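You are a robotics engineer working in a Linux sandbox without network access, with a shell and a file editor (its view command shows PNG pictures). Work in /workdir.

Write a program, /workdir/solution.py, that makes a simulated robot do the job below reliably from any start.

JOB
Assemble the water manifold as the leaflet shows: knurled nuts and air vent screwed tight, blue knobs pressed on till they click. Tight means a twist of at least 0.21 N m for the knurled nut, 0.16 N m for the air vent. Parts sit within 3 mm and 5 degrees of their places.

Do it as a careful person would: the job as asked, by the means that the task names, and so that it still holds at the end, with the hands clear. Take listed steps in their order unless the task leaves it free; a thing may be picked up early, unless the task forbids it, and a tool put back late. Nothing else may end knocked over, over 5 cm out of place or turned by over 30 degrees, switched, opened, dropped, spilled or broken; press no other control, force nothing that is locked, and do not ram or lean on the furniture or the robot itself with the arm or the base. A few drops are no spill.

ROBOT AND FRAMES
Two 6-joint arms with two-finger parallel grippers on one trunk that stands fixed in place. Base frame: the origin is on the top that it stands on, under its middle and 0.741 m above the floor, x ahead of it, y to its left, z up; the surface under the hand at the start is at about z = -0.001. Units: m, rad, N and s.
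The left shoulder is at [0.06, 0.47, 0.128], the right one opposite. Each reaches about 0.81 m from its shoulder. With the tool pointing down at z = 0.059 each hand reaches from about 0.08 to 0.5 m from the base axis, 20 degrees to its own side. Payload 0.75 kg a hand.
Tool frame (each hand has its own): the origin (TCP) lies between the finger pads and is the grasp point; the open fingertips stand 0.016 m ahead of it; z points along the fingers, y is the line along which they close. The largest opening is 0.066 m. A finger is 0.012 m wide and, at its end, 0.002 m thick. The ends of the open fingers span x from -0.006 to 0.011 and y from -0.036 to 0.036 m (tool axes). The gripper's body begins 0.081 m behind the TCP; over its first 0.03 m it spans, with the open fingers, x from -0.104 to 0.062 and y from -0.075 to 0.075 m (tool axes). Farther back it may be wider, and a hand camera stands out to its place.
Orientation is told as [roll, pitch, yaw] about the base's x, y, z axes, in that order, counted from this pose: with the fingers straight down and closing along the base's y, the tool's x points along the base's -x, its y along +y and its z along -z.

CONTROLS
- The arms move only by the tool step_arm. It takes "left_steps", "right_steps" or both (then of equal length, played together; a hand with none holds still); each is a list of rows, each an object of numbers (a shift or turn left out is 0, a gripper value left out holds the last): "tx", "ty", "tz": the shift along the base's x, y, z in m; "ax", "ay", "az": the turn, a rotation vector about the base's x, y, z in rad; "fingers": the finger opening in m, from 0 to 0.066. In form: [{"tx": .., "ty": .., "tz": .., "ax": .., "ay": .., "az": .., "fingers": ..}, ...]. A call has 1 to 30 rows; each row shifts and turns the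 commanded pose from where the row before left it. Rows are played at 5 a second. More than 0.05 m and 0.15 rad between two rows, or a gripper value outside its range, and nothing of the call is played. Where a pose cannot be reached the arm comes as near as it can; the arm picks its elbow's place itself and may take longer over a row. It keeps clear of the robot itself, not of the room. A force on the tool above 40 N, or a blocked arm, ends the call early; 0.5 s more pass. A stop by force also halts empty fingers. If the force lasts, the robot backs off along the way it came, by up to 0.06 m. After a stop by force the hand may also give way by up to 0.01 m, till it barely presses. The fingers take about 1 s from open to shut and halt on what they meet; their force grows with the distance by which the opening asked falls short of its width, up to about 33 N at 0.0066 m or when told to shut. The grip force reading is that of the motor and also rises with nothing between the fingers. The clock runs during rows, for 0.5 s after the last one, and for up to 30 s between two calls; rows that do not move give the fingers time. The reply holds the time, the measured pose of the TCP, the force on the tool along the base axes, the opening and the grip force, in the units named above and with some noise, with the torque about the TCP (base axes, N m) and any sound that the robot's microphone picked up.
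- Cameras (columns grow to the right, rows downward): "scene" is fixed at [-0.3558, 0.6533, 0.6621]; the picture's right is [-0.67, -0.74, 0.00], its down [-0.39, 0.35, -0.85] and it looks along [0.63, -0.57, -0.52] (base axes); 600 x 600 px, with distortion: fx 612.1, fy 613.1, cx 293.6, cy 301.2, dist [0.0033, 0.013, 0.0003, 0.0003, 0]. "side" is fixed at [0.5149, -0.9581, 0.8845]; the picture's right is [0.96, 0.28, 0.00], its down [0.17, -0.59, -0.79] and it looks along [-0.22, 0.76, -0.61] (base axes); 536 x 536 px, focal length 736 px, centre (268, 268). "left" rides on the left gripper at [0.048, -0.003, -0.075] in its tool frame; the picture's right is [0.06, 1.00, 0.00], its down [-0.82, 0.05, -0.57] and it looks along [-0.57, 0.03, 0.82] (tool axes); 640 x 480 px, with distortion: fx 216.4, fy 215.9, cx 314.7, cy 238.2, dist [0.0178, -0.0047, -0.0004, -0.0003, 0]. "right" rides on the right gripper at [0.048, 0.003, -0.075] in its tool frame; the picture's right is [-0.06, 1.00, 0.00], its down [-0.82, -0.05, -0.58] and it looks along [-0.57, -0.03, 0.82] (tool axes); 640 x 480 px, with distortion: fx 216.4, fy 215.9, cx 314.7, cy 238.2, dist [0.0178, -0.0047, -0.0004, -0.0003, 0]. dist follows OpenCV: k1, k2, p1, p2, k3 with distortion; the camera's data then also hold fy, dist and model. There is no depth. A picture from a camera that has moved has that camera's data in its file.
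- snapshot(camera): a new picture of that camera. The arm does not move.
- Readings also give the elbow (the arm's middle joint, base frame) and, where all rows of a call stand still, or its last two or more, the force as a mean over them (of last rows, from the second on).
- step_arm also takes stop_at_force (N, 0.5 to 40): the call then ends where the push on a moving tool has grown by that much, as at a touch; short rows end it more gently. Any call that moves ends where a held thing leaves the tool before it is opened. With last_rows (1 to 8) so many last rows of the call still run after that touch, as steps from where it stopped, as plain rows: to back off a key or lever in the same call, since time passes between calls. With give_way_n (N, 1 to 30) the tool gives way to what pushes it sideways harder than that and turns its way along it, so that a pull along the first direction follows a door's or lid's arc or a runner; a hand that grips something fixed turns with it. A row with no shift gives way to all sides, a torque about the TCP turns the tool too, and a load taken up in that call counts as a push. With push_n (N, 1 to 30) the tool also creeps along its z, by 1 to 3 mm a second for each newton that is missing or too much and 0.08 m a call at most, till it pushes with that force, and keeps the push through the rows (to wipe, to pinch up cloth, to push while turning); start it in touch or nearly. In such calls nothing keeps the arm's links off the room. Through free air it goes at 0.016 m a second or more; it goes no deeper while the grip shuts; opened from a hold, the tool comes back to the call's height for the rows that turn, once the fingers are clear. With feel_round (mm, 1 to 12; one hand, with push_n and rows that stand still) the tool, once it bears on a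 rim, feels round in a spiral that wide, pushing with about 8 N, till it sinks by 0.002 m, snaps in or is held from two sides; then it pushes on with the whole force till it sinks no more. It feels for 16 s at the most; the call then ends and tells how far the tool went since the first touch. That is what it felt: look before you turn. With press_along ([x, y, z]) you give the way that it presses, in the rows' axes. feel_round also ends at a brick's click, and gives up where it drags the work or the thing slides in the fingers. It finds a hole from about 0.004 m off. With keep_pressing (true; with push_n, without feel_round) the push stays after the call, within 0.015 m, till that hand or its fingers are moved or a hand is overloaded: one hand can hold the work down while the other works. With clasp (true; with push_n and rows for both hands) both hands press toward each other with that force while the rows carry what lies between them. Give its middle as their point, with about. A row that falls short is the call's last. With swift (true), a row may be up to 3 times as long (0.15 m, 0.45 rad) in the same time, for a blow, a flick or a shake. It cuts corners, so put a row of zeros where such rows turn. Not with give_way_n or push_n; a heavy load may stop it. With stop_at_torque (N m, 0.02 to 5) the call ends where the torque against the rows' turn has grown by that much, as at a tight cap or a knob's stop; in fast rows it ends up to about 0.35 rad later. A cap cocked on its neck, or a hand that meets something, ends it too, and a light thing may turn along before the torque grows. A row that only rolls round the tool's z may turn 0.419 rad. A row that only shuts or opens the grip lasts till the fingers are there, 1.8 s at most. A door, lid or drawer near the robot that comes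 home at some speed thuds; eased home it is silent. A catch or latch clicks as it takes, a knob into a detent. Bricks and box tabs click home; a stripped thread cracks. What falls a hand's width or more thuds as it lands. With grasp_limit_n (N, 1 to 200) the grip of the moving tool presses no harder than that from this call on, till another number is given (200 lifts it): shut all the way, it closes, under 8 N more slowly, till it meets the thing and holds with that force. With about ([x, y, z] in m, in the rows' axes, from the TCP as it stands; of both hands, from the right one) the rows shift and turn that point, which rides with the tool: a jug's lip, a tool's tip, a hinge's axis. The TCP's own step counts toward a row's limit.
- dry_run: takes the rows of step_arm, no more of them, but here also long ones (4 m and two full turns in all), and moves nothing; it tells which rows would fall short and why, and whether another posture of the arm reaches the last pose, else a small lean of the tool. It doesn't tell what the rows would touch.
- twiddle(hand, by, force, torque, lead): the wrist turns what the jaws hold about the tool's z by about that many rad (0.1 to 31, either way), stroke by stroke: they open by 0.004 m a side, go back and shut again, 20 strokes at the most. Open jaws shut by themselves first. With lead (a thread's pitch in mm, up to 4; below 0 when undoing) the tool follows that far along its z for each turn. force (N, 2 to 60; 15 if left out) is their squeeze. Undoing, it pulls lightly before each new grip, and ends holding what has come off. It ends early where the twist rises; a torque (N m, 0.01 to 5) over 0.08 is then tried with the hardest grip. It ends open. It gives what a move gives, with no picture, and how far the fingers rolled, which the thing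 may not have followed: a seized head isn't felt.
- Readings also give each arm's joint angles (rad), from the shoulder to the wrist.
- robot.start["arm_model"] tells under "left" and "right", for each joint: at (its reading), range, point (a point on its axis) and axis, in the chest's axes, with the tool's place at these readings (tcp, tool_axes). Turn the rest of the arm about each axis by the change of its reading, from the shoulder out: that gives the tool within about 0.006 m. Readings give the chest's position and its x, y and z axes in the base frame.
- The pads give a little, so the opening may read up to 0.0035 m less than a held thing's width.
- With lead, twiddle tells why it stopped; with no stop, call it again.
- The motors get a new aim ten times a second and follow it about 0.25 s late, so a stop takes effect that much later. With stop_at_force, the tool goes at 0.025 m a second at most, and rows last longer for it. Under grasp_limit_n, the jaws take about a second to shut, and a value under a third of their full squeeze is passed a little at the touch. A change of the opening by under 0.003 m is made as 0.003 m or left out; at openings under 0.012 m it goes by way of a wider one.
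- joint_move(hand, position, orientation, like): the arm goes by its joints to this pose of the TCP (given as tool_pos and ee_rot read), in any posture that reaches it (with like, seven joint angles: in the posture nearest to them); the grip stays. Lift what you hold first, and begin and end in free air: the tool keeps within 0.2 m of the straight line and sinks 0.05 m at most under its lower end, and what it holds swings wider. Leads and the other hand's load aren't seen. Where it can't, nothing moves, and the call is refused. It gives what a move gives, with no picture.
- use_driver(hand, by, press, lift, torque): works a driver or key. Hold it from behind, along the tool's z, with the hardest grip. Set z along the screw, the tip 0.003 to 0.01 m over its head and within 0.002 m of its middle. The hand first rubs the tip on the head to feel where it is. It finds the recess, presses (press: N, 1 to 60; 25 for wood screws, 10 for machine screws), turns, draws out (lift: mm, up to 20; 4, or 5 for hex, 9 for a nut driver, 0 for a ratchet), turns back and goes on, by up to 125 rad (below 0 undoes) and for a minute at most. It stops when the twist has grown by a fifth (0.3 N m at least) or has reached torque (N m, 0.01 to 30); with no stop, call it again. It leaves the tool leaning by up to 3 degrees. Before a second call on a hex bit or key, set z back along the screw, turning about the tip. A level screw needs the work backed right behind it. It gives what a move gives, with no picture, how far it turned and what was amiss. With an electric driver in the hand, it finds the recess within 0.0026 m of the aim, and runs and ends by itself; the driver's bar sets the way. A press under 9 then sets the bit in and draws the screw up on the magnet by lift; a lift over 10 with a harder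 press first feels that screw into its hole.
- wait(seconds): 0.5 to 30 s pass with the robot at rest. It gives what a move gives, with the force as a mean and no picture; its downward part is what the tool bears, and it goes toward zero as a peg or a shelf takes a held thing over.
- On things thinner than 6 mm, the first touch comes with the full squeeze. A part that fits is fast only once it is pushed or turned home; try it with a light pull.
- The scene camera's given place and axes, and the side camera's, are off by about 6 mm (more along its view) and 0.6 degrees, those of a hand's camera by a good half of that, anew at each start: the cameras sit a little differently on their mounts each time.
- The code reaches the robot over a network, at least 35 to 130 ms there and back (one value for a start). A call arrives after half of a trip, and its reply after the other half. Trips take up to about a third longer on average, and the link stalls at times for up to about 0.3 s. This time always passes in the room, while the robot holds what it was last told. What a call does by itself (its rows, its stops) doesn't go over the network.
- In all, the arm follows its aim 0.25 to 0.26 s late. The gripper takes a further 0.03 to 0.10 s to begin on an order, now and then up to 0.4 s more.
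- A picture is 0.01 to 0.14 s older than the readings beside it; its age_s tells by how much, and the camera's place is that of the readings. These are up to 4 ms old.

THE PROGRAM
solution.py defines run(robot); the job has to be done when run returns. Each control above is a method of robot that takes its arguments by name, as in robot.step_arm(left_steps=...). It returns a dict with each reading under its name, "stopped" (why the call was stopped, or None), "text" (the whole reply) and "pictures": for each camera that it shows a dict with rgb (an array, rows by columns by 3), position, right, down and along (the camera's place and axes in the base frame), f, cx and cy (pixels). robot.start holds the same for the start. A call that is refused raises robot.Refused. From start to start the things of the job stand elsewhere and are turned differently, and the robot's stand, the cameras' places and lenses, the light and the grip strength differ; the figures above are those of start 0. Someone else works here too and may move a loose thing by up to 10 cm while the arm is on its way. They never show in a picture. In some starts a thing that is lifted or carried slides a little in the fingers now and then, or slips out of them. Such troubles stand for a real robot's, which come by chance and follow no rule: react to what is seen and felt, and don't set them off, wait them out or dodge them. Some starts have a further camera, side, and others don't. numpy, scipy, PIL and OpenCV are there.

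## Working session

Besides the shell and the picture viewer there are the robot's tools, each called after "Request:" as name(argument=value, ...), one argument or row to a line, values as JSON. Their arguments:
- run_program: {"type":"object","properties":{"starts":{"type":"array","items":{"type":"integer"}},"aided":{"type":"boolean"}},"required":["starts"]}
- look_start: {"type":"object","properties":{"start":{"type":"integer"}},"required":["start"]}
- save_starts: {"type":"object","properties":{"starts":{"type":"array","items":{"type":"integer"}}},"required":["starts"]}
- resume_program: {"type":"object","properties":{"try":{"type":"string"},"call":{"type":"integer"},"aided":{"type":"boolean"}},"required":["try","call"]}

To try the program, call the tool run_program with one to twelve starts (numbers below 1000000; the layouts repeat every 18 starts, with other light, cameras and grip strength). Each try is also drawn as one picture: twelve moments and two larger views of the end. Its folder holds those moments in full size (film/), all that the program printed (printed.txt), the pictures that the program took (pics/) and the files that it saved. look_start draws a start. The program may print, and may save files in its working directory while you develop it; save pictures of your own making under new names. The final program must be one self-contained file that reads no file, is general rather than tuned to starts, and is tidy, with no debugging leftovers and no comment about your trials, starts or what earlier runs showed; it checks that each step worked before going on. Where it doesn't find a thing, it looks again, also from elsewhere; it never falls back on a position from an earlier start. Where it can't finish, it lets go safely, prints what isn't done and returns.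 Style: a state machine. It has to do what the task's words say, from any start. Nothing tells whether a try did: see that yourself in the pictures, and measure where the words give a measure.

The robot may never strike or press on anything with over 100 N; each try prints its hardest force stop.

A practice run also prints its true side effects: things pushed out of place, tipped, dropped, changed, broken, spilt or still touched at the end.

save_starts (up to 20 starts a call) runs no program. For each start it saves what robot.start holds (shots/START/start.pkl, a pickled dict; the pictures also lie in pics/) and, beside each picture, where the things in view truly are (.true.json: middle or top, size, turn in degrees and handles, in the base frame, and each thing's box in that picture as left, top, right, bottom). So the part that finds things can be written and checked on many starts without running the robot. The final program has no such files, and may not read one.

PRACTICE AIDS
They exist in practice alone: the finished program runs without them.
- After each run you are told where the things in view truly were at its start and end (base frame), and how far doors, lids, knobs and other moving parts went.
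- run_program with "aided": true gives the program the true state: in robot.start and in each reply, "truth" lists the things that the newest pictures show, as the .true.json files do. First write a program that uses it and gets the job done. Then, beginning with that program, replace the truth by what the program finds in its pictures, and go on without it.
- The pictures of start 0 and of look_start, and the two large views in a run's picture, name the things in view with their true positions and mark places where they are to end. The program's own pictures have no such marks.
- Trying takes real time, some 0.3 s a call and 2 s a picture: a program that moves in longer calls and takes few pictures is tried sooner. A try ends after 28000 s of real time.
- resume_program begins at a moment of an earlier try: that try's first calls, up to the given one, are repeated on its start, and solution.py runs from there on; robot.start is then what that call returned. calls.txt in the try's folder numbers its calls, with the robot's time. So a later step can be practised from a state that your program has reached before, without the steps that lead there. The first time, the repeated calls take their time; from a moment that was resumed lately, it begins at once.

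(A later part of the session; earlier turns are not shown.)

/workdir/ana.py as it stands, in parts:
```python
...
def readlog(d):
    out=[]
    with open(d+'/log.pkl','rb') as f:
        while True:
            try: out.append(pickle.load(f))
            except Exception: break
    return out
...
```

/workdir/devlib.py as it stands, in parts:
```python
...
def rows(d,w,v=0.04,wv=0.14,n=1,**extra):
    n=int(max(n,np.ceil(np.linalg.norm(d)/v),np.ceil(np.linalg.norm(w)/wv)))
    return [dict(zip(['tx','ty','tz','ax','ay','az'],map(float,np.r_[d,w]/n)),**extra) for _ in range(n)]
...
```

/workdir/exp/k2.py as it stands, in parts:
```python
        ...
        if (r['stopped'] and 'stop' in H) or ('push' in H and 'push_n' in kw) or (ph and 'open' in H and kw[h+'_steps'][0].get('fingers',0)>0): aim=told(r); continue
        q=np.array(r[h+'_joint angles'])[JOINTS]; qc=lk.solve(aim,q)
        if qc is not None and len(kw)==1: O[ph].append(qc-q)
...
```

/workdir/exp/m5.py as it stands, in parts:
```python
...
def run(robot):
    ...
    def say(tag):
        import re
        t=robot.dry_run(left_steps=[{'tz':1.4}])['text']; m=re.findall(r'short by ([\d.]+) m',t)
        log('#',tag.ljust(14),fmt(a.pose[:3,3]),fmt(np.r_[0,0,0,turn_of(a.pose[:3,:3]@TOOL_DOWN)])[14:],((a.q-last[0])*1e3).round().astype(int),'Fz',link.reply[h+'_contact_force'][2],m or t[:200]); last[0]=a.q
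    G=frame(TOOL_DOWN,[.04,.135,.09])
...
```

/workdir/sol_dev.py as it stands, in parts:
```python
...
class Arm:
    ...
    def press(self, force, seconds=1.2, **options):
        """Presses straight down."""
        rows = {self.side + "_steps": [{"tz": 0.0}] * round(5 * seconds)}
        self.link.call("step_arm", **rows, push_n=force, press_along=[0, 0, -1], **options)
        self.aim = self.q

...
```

```bash
cd /workdir && awk '$1>=43 && $1<=71' runs/017_start18/dev.txt | cut -c1-330; cat ana.py | head -60
```

```text
43   see left bar 0.69 n 381 [-0.0 0.4 -0.5 | -0.1 -0.0 -0.1]
43   see left board 0.98 n 159 [-0.1 0.3 -0.3 | -0.1 -0.0 -0.1]
43   CHECK valve insert 0.64 level 74.0 True err[0.3 0.4 1.5] t1/0
43 == CHOOSE t98 real 117 cpu 6
43 == APPROACH t98 real 118 cpu 7
43   move l insert [-58.0 250.3 23.0] t0 -> seat 40 cost 1.3 pitch 0 lean 0/0 open 29
43   route 22 crowd 0
45   see left bar 0.00 n 0 [0.0 -0.0 -0.0 | 0.0 0.0 0.0]
45   see left board 0.94 n 163 [0.6 0.2 -0.2 | -0.1 0.0 -0.0]
45   again 0.67 err[-0.8 0.9 -0.0] t0/0 err[-0.1 -0.2 -0.0] t1/0 brass 104 q 0.43 shows 1.00 rival 0.59 valve insert 104
45 == PICK t104 real 123 cpu 7
50     settle [0.7 1.9 -3.7 | 0.4 -0.5 0.6]
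51     settle [0.8 1.8 -2.9 | 0.3 -0.5 0.6]
52     settle [1.4 1.0 -1.9 | 0.3 -0.5 0.6]
53     settle [1.4 1.0 -1.9 | 0.3 -0.5 0.6]
55   width 11.6 32.7 [1.2 1.5 14.7]
56 == PUT_ON t118 real 136 cpu 7
56   route 28 crowd 9
58   see left bar 0.66 n 501 [0.0 -0.6 0.8 | 0.1 -0.0 0.0]
58   see left board 0.98 n 115 [-0.1 -0.0 0.4 | 0.0 0.0 -0.1]
58   held 0.44 [1.2 0.1 14.6] change [-0.0 0.1 -0.1] -1.4 err[-0.7 -0.5 -1.1] t2/1
59     settle [0.2 1.6 1.9 | 0.2 0.2 -0.1]
60     settle [-3.2 -1.8 2.5 | -0.5 0.8 -0.0]
61     settle [-0.6 1.0 -6.7 | 0.8 0.3 -0.1]
62     settle [0.2 0.7 0.9 | 0.5 0.0 -0.0]
65    > step_arm {'stopped': 'stopped in row 6 (left hand): it sank and bears again, or is held from two sides; the commanded pose is now the measured one', 'the left tool went since the first touch': [0.0047, 0.0004, -0.0079], 'stopped in row 6 (left hand)': 'it sank and bears again, or is held from two sides; the 
65   proud [5.8 0.2 3.3] [-0.6  2.5 -0.8]
66    > step_arm {'the left tool went since the first touch': [0.0002, 0.0001, -0.0014]}
66   proud [5.8 0.5 2.1] [-10.5   8.2  11.2]
67 == CHECK t159 real 239 cpu 7
69   route 3 crowd 3
71   see left bar 0.69 n 492 [-0.3 0.7 0.3 | -0.0 -0.1 0.1]
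71   see left board 0.97 n 134 [-0.0 0.6 0.2 | -0.1 -0.0 -0.0]
71   CHECK valve insert 0.56 level 82.9 True err[-3.2 -0.7 4.0] t1/12
71 == PRESS_HOME t164 real 243 cpu 7
import pickle,glob,os,cv2,numpy as np
from scipy.spatial.transform import Rotation as Rot
np.set_printoptions(precision=4,suppress=True,linewidth=170)
def readlog(d):
    out=[]
    with open(d+'/log.pkl','rb') as f:
        while True:
            try: out.append(pickle.load(f))
            except Exception: break
    return out
def shots(d):
    """list of dict(n, cam, pic(with file), state)"""
    L=readlog(d); files=sorted([f for f in glob.glob(d+'/pics/*.png') if not os.path.basename(f).startswith('000_')],key=lambda f:int(os.path.basename(f).split('_')[0]))
    out=[];state=None;k=0
    for n,name,kw,r in L:
        if name=='note': continue
        if 'left_tool_pos' in r: state=r
        if name=='snapshot':
            if k>=len(files): break
            assert files[k].endswith(kw['camera']+'.png'),(files[k],kw)
            out.append(dict(n=n,cam=kw['camera'],pic=dict(r['pictures'][kw['camera']]),file=files[k],state=state,truth=r.get('truth'))); k+=1
    return L[0][3],out
def load(s):
    p=dict(s['pic']); p['rgb']=cv2.imread(s['file'])[:,:,::-1].copy(); return p
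def T4(R,p):
    T=np.eye(4);T[:3,:3]=R;T[:3,3]=p;return T
def board_true(truth):
    b=[t for t in truth if t['name']=='water manifold board'][0]
    return T4(Rot.from_euler('z',b['yaw']+90,degrees=True).as_matrix(),b['centre'])
def camT(p): return T4(Rot.from_matrix(np.c_[p['right'],p['down'],p['along']]).as_matrix(),p['position'])
def proj(p,T,P):
    X=(P-T[:3,3])@T[:3,:3]; x=X[...,0]/X[...,2]; y=X[...,1]/X[...,2]; k1,k2,p1,p2,k3=p.get('dist',[0]*5); r=x*x+y*y; g=1+k1*r+k2*r*r
    return np.stack([p['f']*(x*g+2*p1*x*y+p2*(r+2*x*x))+p['cx'],p.get('fy',p['f'])*(y*g+p1*(r+2*y*y)+2*p2*x*y)+p['cy']],-1)
def ortho(p,T,z,xr,yr,res,grid=0.01):
    X,Y=np.meshgrid(np.arange(*xr,res),np.arange(*yr,res),indexing='ij')
    uv=proj(p,T,np.stack([X,Y,X*0+z],-1)).astype(np.float32)
    im=cv2.remap(p['rgb'][:,:,::-1].copy(),uv[...,0],uv[...,1],cv2.INTER_CUBIC)
    for y in np.arange(np.ceil(yr[0]/grid),yr[1]/grid):
        c=int(round((y*grid-yr[0])/res))
        for x in np.arange(np.ceil(xr[0]/grid),xr[1]/grid):
            r=int(round((x*grid-xr[0])/res)); cv2.circle(im,(c,r),1,(0,0,255),-1)
            if y==np.ceil(yr[0]/grid) and x%2==0: cv2.putText(im,'%d'%round(x*grid*1000),(c,r),0,0.4,(0,0,255))
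        if y%2==0: cv2.putText(im,'%d'%round(y*grid*1000),(c-10,12),0,0.4,(0,0,255))
    return im
```

```bash
cd /workdir && grep -v "settle\|  see \|route\|   no " runs/017_start23/dev.txt | cut -c1-160 | sed "s/'stopped': 'stopped in row . (left hand): //" | head -120
```

```text
0 == ORIENT t0 real 0 cpu 0
8 == SURVEY t17 real 15 cpu 1
22   found air vent [84.1 -243.5 26.5] 0 err[0.1 2.5 0.5] t0/0 red 199 q 0.50 shows 0.76 rival 0.32 air vent 78
22   found valve knob [0.1 -244.7 9.5] 0 err[1.1 0.3 0.5] t0/0 blue 1070 q 0.94 shows 0.86 rival 0.75 valve knob 180
22   found valve knob [19.8 -39.3 9.5] 0 err[-0.2 0.7 0.5] t0/0 blue 1020 q 0.72 shows 0.78 rival 0.60 valve knob 180
22   found valve knob [-80.3 -206.0 9.5] 0 err[1.7 0.0 0.5] t0/0 blue 972 q 0.93 shows 0.77 rival 0.69 valve knob 180
22   found valve knob [98.4 21.6 9.5] 0 err[-0.6 0.6 0.5] t0/0 blue 935 q 0.74 shows 0.89 rival 0.57 valve knob 180
22   found knurled nut [135.8 -150.3 8.0] 0 err[0.8 0.7 -0.0] t0/0 brass 932 q 0.81 shows 1.00 rival 0.85 knurled nut 90
22   found knurled nut [124.2 120.6 8.0] 0 err[-0.8 0.6 0.0] t0/0 brass 920 q 0.90 shows 1.00 rival 0.82 knurled nut 90
22   found knurled nut [50.3 238.9 8.0] 0 err[-0.7 1.9 0.0] t0/0 brass 851 q 0.78 shows 0.83 rival 0.79 knurled nut 90
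22   found knurled nut [164.6 6.0 3.7] 16 err[-0.4 1.0 -0.3] t16/16 brass 791 q 0.60 shows 0.94 rival 0.90 knurled nut 157
22   found valve insert [-133.4 191.7 23.0] 0 err[-1.4 -1.3 0.0] t0/0 brass 124 q 0.46 shows 1.00 rival -0.23 valve insert 104
22   found valve insert [29.1 63.4 23.0] 0 err[-0.9 1.4 0.0] t0/0 brass 119 q 0.37 shows 0.93 rival -1.29 valve insert 104
22   found valve insert [-163.0 253.8 15.0] 0 err[-3.0 0.8 0.0] t0/0 brass 88 q 0.41 shows 0.86 rival 0.38 valve insert 104
22   found valve insert [-41.1 251.0 23.0] 0 err[-3.1 -4.0 0.0] t0/0 brass 85 q 0.39 shows 0.42 rival 0.21 valve insert 104
22 == CHOOSE t45 real 43 cpu 4
22 == APPROACH t45 real 43 cpu 5
22   move l insert [-133.4 191.7 23.0] t0 -> seat 100 cost 1.2 pitch 0 lean 0/0 open 29
26   again 0.68 err[-1.9 1.3 -0.0] t0/0 err[-0.6 0.0 -0.0] t1/0 brass 111 q 0.47 shows 1.00 rival 0.59 valve insert 89
26 == PICK t60 real 55 cpu 5
32   width 11.6 30.1 [2.7 -0.1 14.1]
33 == PUT_ON t70 real 65 cpu 6
35   held 0.58 [2.0 0.0 15.3] change [-0.7 0.0 1.2] -0.6 err[-0.4 0.4 -1.5] t1/1
39    > step_arm {it sank and bears again, or is held from two sides; the commanded pose is now the measured one', 'th
39   proud [2.6 -0.7 -4.0] [ 1.5 -0.7  5.3]
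40 == CHECK t87 real 102 cpu 6
44   CHECK valve insert 0.70 level 78.5 True err[-1.9 -0.1 4.5] t1/5
44 == PRESS_HOME t92 real 106 cpu 6
52    > step_arm {'the left tool went since the first touch': [0.0003, 0.0, -0.0013]}
53 == CHECK t119 real 166 cpu 6
57   CHECK valve insert 0.68 level 77.0 True err[-1.5 0.4 3.3] t0/4
57 == PRESS_HOME t123 real 170 cpu 6
67    > step_arm {'the left tool went since the first touch': [0.0002, -0.0001, -0.0014]}
68 == CHECK t152 real 233 cpu 6
72   CHECK valve insert 0.69 level 76.3 True err[-1.1 0.3 3.7] t1/3
72 == PRESS_HOME t157 real 237 cpu 6
82    > step_arm {'the left tool went since the first touch': [0.0004, -0.0001, -0.0011]}
83 == CHECK t185 real 299 cpu 7
87   CHECK valve insert 0.71 level 75.6 True err[-1.1 0.5 3.0] t1/2
87 == PRESS_HOME t190 real 304 cpu 7
94    > step_arm {'the left tool went since the first touch': [0.0001, -0.0002, -0.0013]}
95 == CHECK t215 real 366 cpu 7
99   CHECK valve insert 0.70 level 74.3 True err[-0.8 -0.1 1.9] t1/2
99 == CHOOSE t220 real 370 cpu 7
99 == APPROACH t220 real 371 cpu 7
99   move l insert [-41.1 251.0 23.0] t0 -> seat 40 cost 1.3 pitch 0 lean 0/0 open 29
101   again 0.73 err[-3.4 2.0 0.0] t0/0 err[-1.9 0.6 0.0] t1/0 brass 91 q 0.48 shows 1.00 rival -0.13 valve insert 104
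101 == PICK t226 real 376 cpu 8
108   width 11.6 29.9 [2.3 -0.7 12.4]
109 == PUT_ON t236 real 384 cpu 8
111   held 0.54 [2.1 0.2 12.7] change [-0.2 0.2 0.3] -2.1 err[-0.4 0.4 -1.0] t2/0
116    > step_arm {it sank and bears again, or is held from two sides; the commanded pose is now the measured one', 't
116   proud [0.0 -1.0 -2.2] [ 1.6 -1.6  4.1]
117 == CHECK t257 real 426 cpu 8
121   CHECK valve insert 0.62 level 73.9 True err[-0.0 0.4 1.4] t2/0
121 == CHOOSE t262 real 430 cpu 8
121 == APPROACH t262 real 430 cpu 8
121   move l insert [-163.0 253.8 15.0] t0 -> seat -20 cost 1.3 pitch 0 lean 0/0 open 29
124   again 0.65 err[-1.5 1.1 0.0] t0/0 err[-2.1 0.1 0.1] t0/0 brass 76 q 0.41 shows 1.00 rival 0.47 valve insert 99
124 == PICK t271 real 438 cpu 9
134   width 11.4 29.7 [3.0 -0.5 19.2]
135 == PUT_ON t285 real 448 cpu 9
138   held 0.54 [2.9 0.3 21.6] change [-0.1 0.3 2.4] -0.4 err[0.4 0.4 -1.7] t1/1
146    > step_arm {it sank and bears again, or is held from two sides; the commanded pose is now the measured one', 't
146   proud [5.0 -0.4 -5.9] [ 1.5 -5.3  5.3]
147 == CHECK t312 real 500 cpu 9
151   CHECK valve insert 0.57 level 82.2 True err[-3.3 0.7 3.8] t2/11
151 == PRESS_HOME t316 real 503 cpu 9
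159    > step_arm {'the left tool went since the first touch': [0.0004, -0.0003, -0.0021]}
160 == CHECK t343 real 571 cpu 9
164   CHECK valve insert 0.57 level 83.3 True err[-3.9 0.3 6.1] t4/9
164 == PRESS_HOME t348 real 576 cpu 9
171    > step_arm {'the left tool went since the first touch': [0.0014, 0.0017, -0.0022]}
172 == CHECK t374 real 643 cpu 10
176   CHECK valve insert 0.45 level 83.0 True err[-1.9 -1.1 6.3] t4/9
176 == PRESS_HOME t379 real 649 cpu 10
186    > step_arm {'the left tool went since the first touch': [0.0003, -0.0001, -0.0019]}
187 == CHECK t407 real 718 cpu 10
191   CHECK valve insert 0.62 level 81.8 True err[-3.1 0.6 5.8] t2/8
191 == PRESS_HOME t411 real 722 cpu 10
198    > step_arm {'the left tool went since the first touch': [0.0004, -0.0001, -0.002]}
199 == CHECK t437 real 792 cpu 10
203   CHECK valve insert 0.62 level 81.3 True err[-3.3 0.1 6.4] t1/7
203 == PRESS_HOME t442 real 796 cpu 10
213    > step_arm {'the left tool went since the first touch': [0.0004, -0.0001, -0.002]}
214 == CHECK t470 real 867 cpu 10
218   CHECK valve insert 0.63 level 78.5 True err[-3.3 0.0 3.0] t3/7
218 == PRESS_HOME t475 real 871 cpu 11
225    > step_arm {'the left tool went since the first touch': [0.0003, 0.0, -0.0015]}
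226 == CHECK t501 real 935 cpu 11
230   CHECK valve insert 0.67 level 78.3 True err[-1.9 0.9 4.4] t1/6
230 == PRESS_HOME t505 real 939 cpu 11
239    > step_arm {'the left tool went since the first touch': [0.0001, 0.0, -0.0018]}
240 == CHECK t533 real 1004 cpu 11
244   CHECK valve insert 0.70 level 77.9 True err[-2.8 0.8 4.0] t1/5
244 == PRESS_HOME t537 real 1007 cpu 11
253    > step_arm {'the left tool went since the first touch': [0.0004, -0.0002, -0.0016]}
254 == CHECK t565 real 1070 cpu 11
258   CHECK valve insert 0.68 level 76.7 True err[-1.5 0.3 2.0] t1/4
258 == RETREAT t570 real 1074 cpu 11
```

```bash
cd /workdir && cat > sl.sh <<'E'
#!/bin/bash
# short log: sl.sh run_dir [from] [to]
awk -v a=${2:-0} -v b=${3:-99999} '$1>=a && $1<=b' runs/$1/dev.txt | grep -v "settle\|  see \|route\|   no \|found \|== CHOOSE\|== APPROACH\|== CHECK\|== PICK\|== PUT_ON" | sed -E "s/> step_arm \{'stopped': 'stopped in row [0-9]+ \((left|right) hand\): /> /; s/it sank and bears again.*since the first touch': /SANK /; s/> step_arm \{'the (left|right) tool went since the first touch': /> FELT /; s/, 'stopped in row.*'heard'/ heard/; s/, 'stopped in row.*//; s/; the commanded pose is now the measured one'//; s/ +/ /g" | cut -c1-${W:-130}
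E
chmod +x sl.sh; ./sl.sh 017_start21 | head -170
```

```text
0 == ORIENT t0 real 0 cpu 0
8 == SURVEY t18 real 15 cpu 1
21 move l insert [-213.9 251.1 1.1] t104 -> seat 100 cost 11.2 pitch 67 lean 36/67 open 29
26 again 0.55 err[-1.5 1.5 0.1] t104/104 err[-1.3 1.1 -0.3] t104/104 brass 110 q 0.55 shows 1.00 rival 0.72 valve insert 0
32 width 11.5 33.1 [0.7 0.2 13.1]
36 held 0.40 [-0.7 -0.0 14.3] change [-1.5 -0.0 1.2] 2.4 err[0.8 0.7 -0.5] t2/0
40 > SANK [0.0005, 0.0021, -0.0035]
40 proud [1.1 0.8 -1.4] [0. 0.6 2.1]
46 CHECK valve insert 0.61 level 81.2 False err[-1.2 -0.1 1.1] t1/2
46 == PRESS_HOME t120 real 132 cpu 5
57 > SANK [0.0014, -0.0006, -0.0163]
62 CHECK valve insert 0.62 level 73.9 True err[-0.9 1.1 1.1] t2/0
62 move l insert [96.6 167.4 23.0] t0 -> seat 40 cost 1.7 pitch 0 lean 0/0 open 29
64 again 0.46 err[-0.5 1.4 1.0] t0/0 err[-0.1 -0.0 1.0] t0/0 brass 92 q 0.41 shows 1.00 rival -0.86 valve insert 104
74 width 11.5 33.4 [2.9 1.9 16.0]
77 held 0.44 [2.3 -0.1 15.4] change [-0.6 -0.1 -0.6] -3.1 err[0.3 0.4 -0.6] t4/2
85 > SANK [0.0016, -0.0002, -0.0096]
85 proud [2.1 -1.1 1.4] [ 2.2 -4.6 4.2]
90 CHECK valve insert 0.61 level 78.9 True err[-2.0 0.9 3.7] t1/5
90 == PRESS_HOME t192 real 239 cpu 7
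100 > FELT [-0.0002, -0.0001, -0.0025]}
105 CHECK valve insert 0.63 level 76.4 True err[-1.7 0.1 3.8] t0/4
105 == PRESS_HOME t225 real 308 cpu 7
112 > FELT [0.0, 0.0001, -0.0014]}
117 CHECK valve insert 0.67 level 75.1 True err[-1.3 0.5 2.2] t2/2
117 move l insert [-100.2 195.8 23.0] t0 -> seat -20 cost 1.6 pitch 0 lean 0/0 open 29
119 again 0.63 err[-1.2 2.5 1.0] t0/0 err[0.5 1.3 1.1] t1/0 brass 106 q 0.43 shows 1.00 rival -0.08 valve insert 104
119 move l insert [-99.3 196.8 23.1] t0 -> seat -20 cost 2.5 pitch 0 lean 0/0 open 29
121 again 0.64 err[-1.2 2.7 1.0] t0/0 err[-0.0 1.5 0.9] t0/0 brass 122 q 0.46 shows 1.00 rival -0.14 valve insert 104
127 width 11.5 32.6 [2.8 0.0 12.5]
131 held 0.42 [2.4 -0.1 15.2] change [-0.3 -0.1 2.7] 0.9 err[-0.5 1.2 -1.4] t1/1
139 > SANK [0.0017, 0.0, -0.0112]
139 proud [2.3 -0.3 -1.9] [ 0.1 -2.2 3.9]
144 CHECK valve insert 0.64 level 81.1 True err[-3.1 0.3 5.9] t2/6
144 == PRESS_HOME t299 real 433 cpu 9
155 > SANK [0.0001, -0.0005, -0.0133]
160 CHECK valve insert 0.66 level 73.9 True err[-1.9 -0.2 1.2] t2/1
160 move l insert [-148.3 161.1 23.0] t0 -> ASIDE [90.0 -112.5 23.0] cost 11.7 pitch -37 lean 37/37 open 29
163 again 0.46 err[-0.2 0.6 1.0] t0/0 err[-0.8 0.3 0.9] t0/0 brass 171 q 0.39 shows 1.00 rival 0.67 valve insert 104
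173 width 12.2 32.8 [8.9 4.8 18.2]
174 == SET_ASIDE t358 real 525 cpu 10
177 held 0.51 [6.3 0.2 21.0] change [-2.6 0.2 2.8] 1.8 err[-0.4 -1.2 -0.7] t2/2
187 move r insert [90.0 -112.5 23.0] t0 -> seat -80 cost 1.4 pitch 0 lean 0/0 open 29
191 again 0.68 err[-1.8 -0.1 1.0] t0/0 err[-0.7 0.8 1.1] t1/0 brass 94 q 0.44 shows 1.00 rival -0.65 valve insert 104
199 width 11.5 32.3 [2.0 -0.3 12.3]
202 held 0.42 [2.9 -0.1 12.0] change [0.9 -0.1 -0.3] -2.2 err[-0.7 1.8 -0.1] t3/1
207 > SANK [0.0004, 0.0, -0.0116]
207 proud [-0.9 0.9 -1.3] [0.9 0.1 6.1]
212 CHECK valve insert 0.65 level 72.8 True err[-0.8 0.5 -0.1] t2/1
212 move l ed nut [152.9 258.1 7.4] t23 -> ASIDE [52.5 172.5 8.0] cost 11.9 pitch 37 lean 14/37 open 48
218 again 0.91 err[0.6 0.4 0.4] t31/29 err[-0.1 0.0 0.4] t27/29 brass 854 q 0.89 shows 1.00 rival 0.77 knurled nut 59
228 width 30.6 33.7 [0.9 -0.0 18.4]
229 == SET_ASIDE t461 real 647 cpu 13
232 held 0.86 [1.3 0.2 18.0] change [0.4 0.2 -0.3] 1.1 err[0.0 0.1 1.7] t2/1
242 move l ed nut [35.1 246.5 8.0] t0 -> seat 100 cost 1.7 pitch 0 lean 0/0 open 48
245 again 0.81 err[0.8 -1.1 -0.0] t0/0 err[0.4 -0.2 0.4] t0/0 brass 894 q 0.94 shows 1.00 rival 0.77 knurled nut 90
255 width 30.2 32.9 [-0.7 1.7 17.3]
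258 held 0.62 [0.1 -0.0 17.8] change [0.8 -0.0 0.5] 0.2 err[-1.1 1.0 -0.0] t1/1
266 > SANK [0.0006, 0.0011, -0.0107]
266 proud [0.3 -1.0 -0.1] [ 0.1 -0.4 1.9]
267 == SCREW t529 real 748 cpu 14
275 > the held thing left the tool
275 stroke 5.32 of 5.3 False w 12.6 [-0.0 -0.8 13.5] [-1.7 -2.1 0.7] [-0.01 -0.05 0.03]
281 stroke 1.18 of 6.5 True w 31.0 [1.1 -0.0 -0.9] [ 2.3 -1.9 2.8] [0. 0.05 0.09]
290 stroke 5.57 of 12.1 False w 30.6 [3.2 -3.3 -5.9] [-2.4 -3.5 -2. ] [-0.07 -0.09 0.04]
299 stroke 5.56 of 17.6 False w 30.6 [0.9 -1.8 -6.5] [-0.1 3.1 -2.5] [-0.15 -0.09 0.06]
308 stroke 5.52 of 23.2 False w 31.3 [0.6 -0.9 -6.4] [1. 0.7 0.3] [-0.05 -0.23 0.12]
316 > the torque grew by the amount asked
316 stroke 1.98 of 25.1 False w 31.7 [-2.2 -0.5 -4.9] [-0.6 -1. 1.5] [ 0.24 0.09 -0.07]
322 > the torque grew by the amount asked
322 stroke 0.26 of 25.4 True w 29.2 [-4.7 2.0 0.2] [-1.4 4.4 1.4] [-0.24 -0.11 0.05]
327 CHECK knurled nut 0.77 level 64.8 True err[-0.3 1.0 1.9] t1/0
327 move l ed nut [52.5 172.5 8.0] t0 -> seat 40 cost 2.1 pitch 0 lean 0/0 open 48
329 again 0.67 err[0.2 -0.8 -0.0] t0/0 err[-0.3 -0.1 0.2] t0/0 brass 917 q 1.00 shows 1.00 rival 0.93 knurled nut 180
337 width 31.0 33.2 [0.3 0.7 12.5]
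340 held 0.78 [1.4 -0.0 12.2] change [1.1 -0.0 -0.3] -0.4 err[-1.5 0.8 1.5] t2/1
344 > FELT [-0.0001, 0.0002, -0.0003]}
344 proud [0.4 0.2 0.8] [ 0.3 -3.6 12.3]
345 == SCREW t676 real 1078 cpu 16
354 stroke 5.58 of 5.6 False w 30.6 [-0.2 -0.0 -1.4] [-2.3 4.4 -4. ] [-0.26 -0.03 0.08]
361 stroke 5.60 of 11.2 False w 31.7 [-0.4 -0.2 4.1] [ 1.9 -2. -2.7] [-0.01 0. 0.03]
370 stroke 5.57 of 16.8 False w 30.6 [-0.3 -0.4 0.3] [ 1.9 -0.3 -7.9] [-0.21 -0.18 0.06]
378 > the torque grew by the amount asked
378 stroke 1.63 of 18.4 False w 30.6 [-4.5 -0.3 0.5] [ 1.2 -3. 2.1] [ 0.27 0.04 -0.08]
385 stroke 1.20 of 19.6 True w 30.2 [1.4 -2.0 5.3] [-3.7 9. -0.7] [-0.05 -0.29 0.09]
391 > the held thing left the tool
396 CHECK knurled nut 0.74 level 64.6 False err[-0.9 1.2 0.4] t1/0
396 == SCREW t757 real 1241 cpu 16
411 > the torque grew by the amount asked
411 stroke 2.25 of 2.2 False w 31.7 [-3.0 1.6 -2.0] [-0.3 2.4 1.2] [-0.09 0.05 -0.13]
417 > the torque grew by the amount asked
417 stroke 0.10 of 2.3 True w 31.0 [1.1 -1.7 -0.4] [-0.3 -1.6 2.9] [ 0.04 0.12 -0.11]
422 CHECK knurled nut 0.75 level 64.8 True err[-1.2 1.5 1.1] t1/0
422 move r ed nut [31.6 -63.9 8.0] t0 -> seat -80 cost 3.0 pitch 0 lean 0/0 open 48
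426 again 0.84 err[-1.3 1.4 0.0] t0/0 err[-1.3 0.6 0.6] t0/0 brass 938 q 0.98 shows 1.00 rival 0.73 knurled nut 180
436 width 30.6 33.5 [2.7 0.6 17.7]
439 held 0.72 [3.3 0.1 17.5] change [0.5 0.1 -0.2] 0.3 err[-0.9 1.1 2.0] t0/0
447 > SANK [-0.001, -0.001, -0.0108]
447 proud [-1.0 0.2 0.7] [ 0.2 -2. 7.9]
448 == SCREW t839 real 1358 cpu 18
457 stroke 5.56 of 5.6 False w 30.6 [-0.3 -1.2 7.0] [-0.9 -1.7 -3.6] [ 0.28 -0.01 0. ]
466 stroke 5.61 of 11.2 False w 31.7 [0.1 -1.7 4.7] [-1.2 -3.1 -7.9] [0.25 0. 0.01]
475 stroke 5.59 of 16.8 False w 30.6 [0.3 -1.1 -3.0] [-1.2 -3.9 -4.5] [ 0.31 0.02 -0.01]
483 > the torque grew by the amount asked
483 stroke 2.74 of 19.5 False w 31.0 [0.1 -1.4 -2.7] [-2. -5.8 0.1] [ 0.3 -0.02 -0.08]
489 > the torque grew by the amount asked
489 stroke 0.43 of 19.9 True w 29.5 [-3.5 -4.6 4.9] [-0.4 -3. -3.6] [0.28 0.18 0.01]
494 CHECK knurled nut 0.70 level 64.6 True err[-0.8 0.9 1.5] t1/0
494 move r ed nut [112.0 73.0 8.0] t0 -> seat -20 cost 3.3 pitch 0 lean 0/0 open 48
497 again 0.79 err[-0.9 1.1 -0.0] t0/0 err[-0.1 0.3 0.6] t0/0 brass 561 q 0.68 shows 1.00 rival 0.75 knurled nut 90
507 width 29.2 32.7 [-4.5 -1.1 7.3]
510 held 0.78 [-6.0 0.1 7.1] change [-1.5 0.1 -0.2] -0.3 err[-1.6 1.7 2.1] t3/2
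518 > SANK [-0.0013, 0.0001, -0.0025]
518 proud [-1.6 0.6 0.5] [0.6 3.4 6.1]
519 == SCREW t964 real 1593 cpu 19
528 stroke 5.59 of 5.6 False w 31.0 [0.5 -1.8 9.1] [-3.4 -8.2 -6.1] [ 0.23 -0.01 0.01]
537 stroke 5.58 of 11.2 False w 30.2 [0.5 -1.2 10.0] [-4.2 -3.7 0.9] [ 0.27 -0.09 0.03]
546 > the held thing left the tool
546 stroke 5.59 of 16.8 False w 20.5 [2.4 0.3 10.1] [0.1 2.2 2.6] [-0.22 0.03 0.03]
554 > the torque grew by the amount asked
554 stroke 4.55 of 21.3 False w 29.9 [-7.1 2.5 -5.6] [-1.6 -0.6 0.6] [ 0.23 -0.11 -0.02]
561 > the torque grew by the amount asked
561 stroke 0.08 of 21.4 True w 30.6 [-0.4 -0.1 5.9] [-1. 0.3 0.1] [-0.04 -0.02 -0.16]
568 CHECK knurled nut 0.76 level 65.4 True err[-1.2 1.9 2.5] t1/0
568 move r r vent [124.6 -232.3 14.7] t90 -> seat -136 cost 8.5 pitch 45 lean 45/45 open 47
570 again 0.19 err[-3.2 -7.0 -0.3] t90/90 err[-3.3 -4.9 -0.3] t90/90 red 150 q 0.28 shows 1.00 rival 0.66 air vent 0
580 width 28.4 32.6 [2.2 0.3 16.0]
585 held 0.48 [5.2 0.0 18.2] change [2.9 0.0 2.1] -3.3 err[2.0 1.4 -6.3] t3/2
587 held 0.48 [5.2 -0.1 18.2] change [0.0 -0.1 0.1] 0.2 err[3.2 1.1 -5.6] t2/5
595 > SANK [0.0012, -0.0015, -0.0058]
595 proud [2.1 0.7 -5.6] [ 0.8 -3. 1.1]
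601 CHECK air vent 0.52 level 79.5 False err[-1.7 0.9 -3.9] t1/0
601 == SCREW t1121 real 1859 cpu 20
617 stroke 5.60 of 5.6 False w 29.2 [0.1 -1.0 -4.3] [ 2.6 -5. 0. ] [ 0.24 -0.36 0.07]
626 stroke 5.57 of 11.2 False w 29.2 [0.1 -0.3 -4.1] [ 0.5 -0.5 0.2] [ 0.33 -0.13 0.04]
635 stroke 5.58 of 16.7 False w 29.2 [-0.5 -0.1 -3.7] [ 3.6 -0.8 0.2] [ 0.33 -0.22 0.03]
642 > the torque grew by the amount asked
642 stroke 3.45 of 20.2 False w 29.5 [-1.8 -1.1 -4.6] [-0.2 1.3 1.4] [ 0. 0.13 -0.12]
648 > the torque grew by the amount asked
648 stroke 0.12 of 20.3 True w 28.8 [-0.4 0.4 1.1] [-1.8 -2.1 -1.2] [ 0.17 -0.15 -0.01]
653 CHECK air vent 0.51 level 73.3 True err[-0.9 1.5 -5.1] t4/0
653 move r e knob [28.1 -259.7 9.5] t0 -> seat -20 cost 1.3 pitch 0 lean 0/0 open 53
656 again 0.67 err[-2.0 0.5 0.5] t0/0 err[-1.9 0.2 0.4] t0/0 blue 992 q 0.92 shows 1.00 rival 0.66 valve knob 180
663 width 36.7 32.7 [1.9 0.1 11.3]
667 held 0.55 [2.1 -0.0 10.6] change [0.3 -0.0 -0.7] 1.2 err[-0.5 1.5 1.9] t1/1
672 > SANK [-0.0005, -0.0005, -0.0106], 'heard': 'snap'
672 proud [-0.8 -0.2 -1.4] [0. 1.7 6.1]
677 CHECK valve knob 0.71 level 93.9 True err[-1.8 1.8 1.0] t2/0
677 move r e knob [18.7 2.9 9.5] t0 -> ASIDE [72.5 85.0 9.5] cost 9.2 pitch -22 lean 22/22 open 53
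680 again 0.78 err[-1.1 1.0 0.5] t0/0 err[-0.8 0.7 0.6] t1/0 blue 750 q 0.60 shows 1.00 rival 0.54 valve knob 180
690 width 36.4 33.0 [2.4 -0.4 14.6]
691 == SET_ASIDE t1270 real 2121 cpu 23
693 held 0.60 [3.1 -0.0 15.4] change [0.7 -0.0 0.8] 0.9 err[-0.6 0.2 -0.2] t2/0
703 move l e knob [72.5 85.0 9.5] t0 -> seat 100 cost 1.6 pitch 0 lean 0/0 open 53
707 again 0.50 err[0.2 0.5 0.5] t0/0 err[0.2 0.9 0.5] t0/0 blue 964 q 0.94 shows 1.00 rival 0.66 valve knob 180
717 width 34.6 32.8 [4.0 0.2 19.5]
720 held 0.57 [4.9 0.0 20.8] change [0.9 0.0 1.3] 1.5 err[-0.7 0.7 -0.1] t2/0
728 > SANK [-0.0008, -0.0029, -0.0083]
728 proud [2.8 -0.4 3.7] [0. 0.1 2.5]
729 > SANK [-0.0023, 0.001, -0.0052], 'heard': 'snap'
729 proud [0.2 -0.7 -1.9] [-0.9 1.2 -1.9]
734 CHECK valve knob 0.72 level 93.7 True err[-1.2 1.8 0.3] t2/0
734 move r e knob [-155.3 -257.0 8.2] t23 -> seat -80 cost 2.1 pitch 0 lean 23/0 open 53
740 again 0.60 err[-1.7 2.7 0.6] t23/21 err[-1.9 2.6 0.6] t22/21 blue 977 q 0.93 shows 1.00 rival 0.64 valve knob 157
750 width 36.0 32.9 [-2.0 0.8 12.7]
754 held 0.59 [-2.0 0.1 12.3] change [0.1 0.1 -0.4] 0.6 err[-1.2 0.8 0.6] t2/2
762 > SANK [-0.0001, -0.0006, -0.0107], 'heard': 'snap'
762 proud [0.0 0.3 -1.0] [-0.4 0.3 6.3]
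767 CHECK valve knob 0.69 level 93.6 True err[-0.9 1.5 -0.2] t2/0
767 move r e knob [126.8 -35.1 9.5] t0 -> seat 40 cost 3.2 pitch 0 lean 0/0 open 53
```

```bash
cd /workdir && cat trace.py | head -30; cat > tr.py <<'E'
#!/usr/bin/env python3
"""tr.py run from to : per call, commanded sum and measured change"""
import sys
from ana import *
L=[e for e in readlog('runs/'+sys.argv[1]) if e[1]!='note']
a,b=int(sys.argv[2]),int(sys.argv[3]); prev=None
f=lambda v,p=1:' '.join(('%5.'+str(p)+'f')%x for x in v)
for n,name,kw,r in L:
    if a<=n<=b:
        if name=='step_arm':
            s='left' if 'left_steps' in kw else 'right'; rows=kw[s+'_steps']
            t=np.array([[x.get(k,0) for k in('tx','ty','tz','ax','ay','az')] for x in rows]).sum(0)
            o={k[:6]:v for k,v in kw.items() if not k.endswith('steps') and k!='press_along'}
            if 'fingers' in rows[0]: o['f']=round(rows[0]['fingers']*1e3)
            d=(np.array(r[s+'_tool_pos'])-prev[s+'_tool_pos'])*1e3
            dq=(np.array(r[s+'_joint angles'])-prev[s+'_joint angles'])[[0,1,3,4,5]]*1e3
            print(n,s[0],'%2d'%len(rows),'cmd',f(t[:3]*1e3),'%5.2f'%t[5],'got',f(d),'dq',f(dq,0),'F',f(r[s+'_contact_force']),'w%.1f'%(r[s+'_width']*1e3),'dt%.1f'%(r['time']-prev['time']),str(o).replace("'",'') if o else '','STOP' if r['stopped'] else '')
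        else: print(n,name)
    if 'left_tool_pos' in r: prev=r
E
python3 tr.py 017_start21 259 292
```

```text
import sys; from ana import *
d,lo,hi=sys.argv[1],int(sys.argv[2]),int(sys.argv[3]); py=float(sys.argv[4])/1e3
L=readlog(d); B=board_true(L[0][3]['truth']); Bi=np.linalg.inv(B); last=None
for n,name,kw,r in L:
    if name=='snapshot' and lo<=n<=hi:
        o=[]
        for t in r['truth']:
            c=Bi[:3,:3]@t['centre']+Bi[:3,3]
            if t['name']=='manifold bar' or np.hypot(c[0]+.07,c[1]-py)<.02: o.append('%s %s y%d t%s'%(t['name'].split()[-1],np.round(c*1e3).astype(int),t['yaw'],t.get('tilt')))
        o=' | '.join(sorted(o))
        if o!=last: print(n,o)
        last=o
259 l  4 cmd  -0.4   1.0 -13.9 -0.00 got   0.0  -1.2 -11.2 dq     2    10    25     0   -39 F   0.8  -0.7   2.5 w30.2 dt1.5  
260 l  2 cmd  10.8   3.5   0.3  0.03 got   8.1   2.9  -1.2 dq   -21     2     0     0     0 F  -0.6  -0.5   1.2 w30.2 dt0.9  
261 l  2 cmd -10.5  -3.3  21.3 -0.03 got  -7.1  -2.8   7.0 dq    19   -16     0     0    -2 F   1.7  -5.6  -1.3 w30.2 dt1.0  
262 l  2 cmd  -0.0  -0.1 -21.5 -0.00 got  -0.2  -0.8  -5.8 dq     0    14     0     0    -1 F  -0.1   0.7   1.3 w30.2 dt0.9  
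263 l  2 cmd  -0.1  -0.0   0.3 -0.00 got   0.0   0.0  -0.5 dq     0     0     0     0     0 F   0.2   0.4   1.9 w30.2 dt1.0  
264 l  9 cmd  -0.4   0.6 -26.0 -0.00 got  -1.2   1.4 -24.2 dq     2    16    61     2   -81 F   0.8  -0.7   2.1 w30.2 dt2.3  
265 l 11 cmd   0.0   0.0   0.0  0.00 got   0.3  -0.3  -9.8 dq     0    18    10    -2   -20 F  -0.1   2.0   1.6 w30.2 dt2.7 {push_n: 3} 
266 l  6 cmd   0.0   0.0   0.0  0.00 got   0.6   1.0 -10.7 dq    -2    12    20    -2   -30 F   0.1  -0.4   1.9 w30.2 dt6.3 {push_n: 3, feel_r: 3} STOP
267 l  1 cmd   0.0   0.0   0.0  0.00 got  -0.3  -0.1   0.0 dq     0     0     0     2     0 F  -0.1   1.2   0.0 w42.5 dt0.9 {grasp_: 200, f: 43} 
268 l  1 cmd   0.0   0.0   0.0  0.00 got   0.0   0.0   0.0 dq     0     0     0     0     0 F  -1.0   0.8  -0.1 w42.5 dt0.8 {grasp_: 200, f: 41} 
269 l  6 cmd  -0.1   0.2  -0.0  2.26 got   0.3   1.1   3.2 dq     7     8   -25   -19    42 F  -2.4   7.7  -1.7 w42.5 dt1.7  
270 l  2 cmd   1.8   0.9   7.2 -0.01 got   1.5  -0.2  -3.9 dq    -7    -3    18    10   -32 F   2.0  -9.5   0.0 w42.5 dt1.0  
271 l  2 cmd  -0.1  -0.0   0.2 -0.00 got   0.0   0.0   0.0 dq     0     0     0     0     0 F   2.6 -10.0  -0.6 w42.5 dt0.9  
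272 l  2 cmd  -0.1  -0.0   0.2 -0.00 got   0.0   0.0   0.0 dq     0     0     0     0     0 F   2.1  -8.3   0.9 w42.5 dt1.0  
273 l  1 cmd   0.0   0.0   0.0  0.00 got  -1.9  -0.5   0.0 dq     3    -2     3     4    -3 F   1.7 -10.2   0.2 w31.7 dt1.5 {grasp_: 9, f: 0} 
274 l  1 cmd   0.0  -0.0  -3.0  0.00 got   0.0   0.0  -0.1 dq     0    -2     4     0    -5 F   0.6  -8.8   1.4 w31.7 dt0.8  
275 l 19 cmd  -0.1  -0.0   0.0 -5.58 got   0.3   0.2   7.4 dq   -12   -19     1    24     1 F  -1.7  -2.1   0.7 w12.6 dt5.2 {stop_a: 0.12} STOP
276 l  1 cmd   0.0   0.0   0.0  0.00 got   0.8   0.4   0.0 dq    -2     0     0    -2     0 F  -0.7   0.3  -0.9 w41.0 dt1.2 {grasp_: 200, f: 41} 
277 l 14 cmd   0.1   0.1  -0.0  5.33 got   1.8   0.3  -0.9 dq   -10     7    -8    16    11 F   1.2  -6.1   1.3 w41.0 dt3.3  
278 l  2 cmd  -3.8   1.3 -20.8 -0.02 got  -2.7   0.9 -12.4 dq    19    12    27   -33   -37 F   1.0  -1.8   3.9 w41.0 dt1.0  
279 l  1 cmd   0.0   0.0   0.0  0.00 got  -0.1  -0.3  -0.4 dq     2     2     0    -2    -2 F   1.4  -0.3   4.7 w31.0 dt0.9 {grasp_: 200, f: 0} 
280 l 30 cmd   0.1  -0.1   0.0 -1.16 got   1.2  -0.8  -0.4 dq    -2     7   -10    -1     9 F  -0.1   3.6   1.8 w31.0 dt6.5 {stop_a: 0.3} 
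281 l  1 cmd   0.0  -0.0   0.0 -0.04 got   0.0   0.0   0.0 dq     0     0     0     0     0 F   2.3  -1.9   2.8 w31.0 dt0.8 {stop_a: 0.3} 
282 l  1 cmd   0.0   0.0   0.0  0.00 got  -1.3   0.0  -0.2 dq     4     0     0     0     2 F   0.0   0.5   2.0 w41.0 dt0.9 {grasp_: 200, f: 41} 
283 l  3 cmd  -0.1   0.1  -0.0  1.19 got  -0.6   1.3  -2.6 dq     1     0    10    -4    -9 F   0.9  -3.3   2.6 w41.0 dt1.1  
284 l  2 cmd   7.7  -6.9  27.7 -0.01 got   3.5  -3.7  12.9 dq   -15   -24    -8    23    -2 F   0.1   0.5  -3.1 w41.0 dt1.0  
285 l  2 cmd  -9.0  11.1 -27.2 -0.01 got  -4.8   6.4  -9.1 dq    14    14    10   -18    16 F   0.2  -0.4   2.5 w41.0 dt0.9  
286 l  2 cmd  12.1  -7.5   5.0  0.02 got   6.7  -2.4  -0.6 dq   -13     1    -2    -1   -19 F  -3.5   6.4   0.6 w41.4 dt1.0  
287 l  1 cmd   0.0   0.0   0.0  0.00 got  -4.5  -1.6  -0.1 dq     9     2     0     8     0 F  -7.1   9.7  -0.6 w31.7 dt1.7 {grasp_: 9, f: 0} 
288 l  1 cmd   0.0  -0.0  -3.0 -0.00 got   0.0   0.0   0.0 dq    -2     0     0     0     0 F  -8.0   9.8   3.8 w31.7 dt0.7  
289 l 19 cmd  -0.1  -0.0  -0.0 -5.59 got   2.6  -3.4  -5.8 dq     4    19   -10   -15   -11 F  -2.6  -7.0   1.9 w30.6 dt5.6 {stop_a: 0.12} 
290 l  1 cmd   0.0  -0.0   3.0 -0.00 got   0.0  -0.1   0.0 dq     0     0     0     0     0 F  -2.4  -3.5  -2.0 w30.6 dt0.7  
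291 l  1 cmd   0.0   0.0   0.0  0.00 got  -0.3  -0.1   0.0 dq     0     0     0     1     0 F  -0.8   2.5  -1.2 w40.7 dt1.4 {grasp_: 200, f: 41} 
292 l 14 cmd   0.1   0.0   0.0  5.58 got   3.2   2.5   1.6 dq   -12     0    -5    11    18 F  -1.5  -3.6   1.3 w41.0 dt3.3  
```

```bash
cd /workdir && cat > /tmp/a.py <<'E'
import sys; sys.path.insert(0,'/workdir')
from ana import *
L=readlog('runs/017_start21')
f=lambda v,p=0:' '.join(('%5.'+str(p)+'f')%x for x in v)
for n,name,kw,r in L:
    if 263<=n<=293:
        if name=='note' and kw=='move':
            s,st,tg,q,aim,way,_=r
            print(n,'   target',f(tg*1e3),' aim',f(aim*1e3))
        elif name=='step_arm':
            print(n,'        q',f(np.array(r['left_joint angles'])[[0,1,3,4,5,6]]*1e3),'T',r['left_wrist_torque'])
            if n in(269,): print(r['text'][:900]); print(kw['left_steps'][:2])
E
python3 /tmp/a.py
```

```text
263         q  1262   244  1578     0  1311   541 T [0.03, 0.0, 0.0]
263    target  1262   243  1592    -4  1303   545  aim  1277   251  1605   -17  1288   559
264         q  1264   260  1639     2  1230   541 T [0.26, 0.01, -0.03]
264    target  1262   268  1646    -4  1224   544  aim  1277   277  1659   -17  1209   558
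265         q  1264   278  1649     0  1210   541 T [-0.11, -0.03, -0.01]
266         q  1262   290  1669    -2  1180   543 T [0.01, 0.02, 0.0]
267         q  1262   290  1669     0  1180   543 T [-0.04, -0.08, 0.01]
268         q  1262   290  1669     0  1180   543 T [-0.08, -0.03, 0.01]
269         q  1269   298  1644   -19  1222  2798 T [-0.2, -0.1, -0.01]
time: 532.1
left_tool_pos: [0.1882, 0.0699, 0.0889]
left_ee_rot: [-0.01, -0.028, 1.522]
left_contact_force: [-2.4, 7.7, -1.7]
left_wrist_torque: [-0.2, -0.1, -0.01]
left_width: 0.0425
left_gripper_force: 0.1
left_joint angles: [1.269, 0.298, 0.0, 1.644, -0.019, 1.222, 2.798]
left_elbow: [0.103, 0.3319, 0.397]
right_tool_pos: [0.2513, -0.4031, 0.256]
right_ee_rot: [0.098, -0.04, 0.543]
right_contact_force: [0.5, 1.5, -1.3]
right_wrist_torque: [0.02, -0.21, -0.03]
right_width: 0.0659
right_gripper_force: 0.2
right_joint angles: [0.234, -0.522, 0.0, 1.969, 0.106, 1.686, -0.3]
right_elbow: [-0.0351, -0.493, 0.4181]
left joints allow a turn about the tool's z of: [5.76, -0.175]
chest position: [-0.0, -0.0, 0.128]
chest axes: [[1.0, 0.0, 0.0], [0.0, 1.0, 0.0], [0.0, 0.0, 1.0]]
[{'tx': 1.6446322690044646e-05, 'ty': 3.720016931060832e-05, 'tz': -3.309720530975113e-08, 'ax': -0.0009580402490321647, 'ay': 0.0007582287747886216, 'az': 0.3761646824983938}, {'tx': 1.6306629402884631e-06, 'ty': 4.064074449425248e-05, 'tz': -7.776578331286643e-08, 'ax': -0.0009580402490321652, 'ay': 0.0007582287747886235, 'az': 0.3761646824983938}]
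270         q  1262   295  1662    -9  1190  2787 T [0.2, 0.04, 0.03]
270    target  1262   294  1685    -4  1158  2786  aim  1252   254  1698    10  1143  2772
271         q  1262   295  1662    -9  1190  2787 T [0.27, 0.03, 0.04]
271    target  1262   294  1685    -4  1158  2786  aim  1252   253  1698    10  1143  2772
272         q  1262   295  1662    -9  1190  2787 T [0.27, 0.01, 0.0]
272    target  1262   294  1685    -4  1158  2786  aim  1253   253  1698    10  1143  2772
273         q  1265   293  1665    -5  1187  2787 T [0.27, 0.02, 0.01]
274         q  1265   291  1669    -5  1182  2786 T [0.23, 0.12, 0.05]
275         q  1253   272  1670    19  1183 -2536 T [-0.01, -0.05, 0.03]
276         q  1251   272  1670    17  1183 -2536 T [-0.22, -0.01, 0.03]
277         q  1241   279  1662    33  1194  2772 T [0.22, 0.08, 0.04]
278         q  1260   291  1689     0  1157  2798 T [0.26, 0.12, 0.0]
278    target  1262   294  1685    -4  1158  2807  aim  1277   303  1698   -17  1143  2821
279         q  1262   293  1689    -2  1155  2798 T [0.21, 0.18, 0.01]
280         q  1260   300  1679    -3  1164  1648 T [-0.54, -0.22, 0.07]
281         q  1260   300  1679    -3  1164  1614 T [0.0, 0.05, 0.09]
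282         q  1264   300  1679    -3  1166  1606 T [-0.24, -0.06, 0.03]
283         q  1265   300  1689    -7  1157  2789 T [0.2, 0.13, 0.01]
284         q  1250   276  1681    16  1155  2765 T [0.12, -0.04, -0.06]
284    target  1262   294  1685    -4  1158  2785  aim  1252   252  1677    10  1143  2771
285         q  1264   290  1691    -2  1171  2779 T [-0.18, 0.02, 0.01]
285    target  1262   294  1685    -4  1158  2785  aim  1277   303  1697   -17  1167  2799
286         q  1251   291  1689    -3  1152  2784 T [0.31, 0.03, -0.06]
286    target  1262   294  1685    -4  1158  2785  aim  1254   303  1678   -17  1143  2799
287         q  1260   293  1689     5  1152  2787 T [-0.01, 0.03, -0.02]
288         q  1258   293  1689     5  1152  2787 T [0.31, 0.08, -0.02]
289         q  1262   312  1679   -10  1141 -2779 T [0.27, 0.03, 0.02]
290         q  1262   312  1679   -10  1141 -2786 T [-0.07, -0.09, 0.04]
291         q  1262   312  1679    -9  1141 -2786 T [-0.16, -0.11, 0.01]
292         q  1250   312  1674     2  1159  2770 T [0.21, 0.01, -0.11]
293         q  1267   274  1686    -5  1154  2786 T [-0.08, 0.05, 0.03]
293    target  1262   294  1685    -4  1158  2784  aim  1276   254  1695   -17  1145  2798
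```

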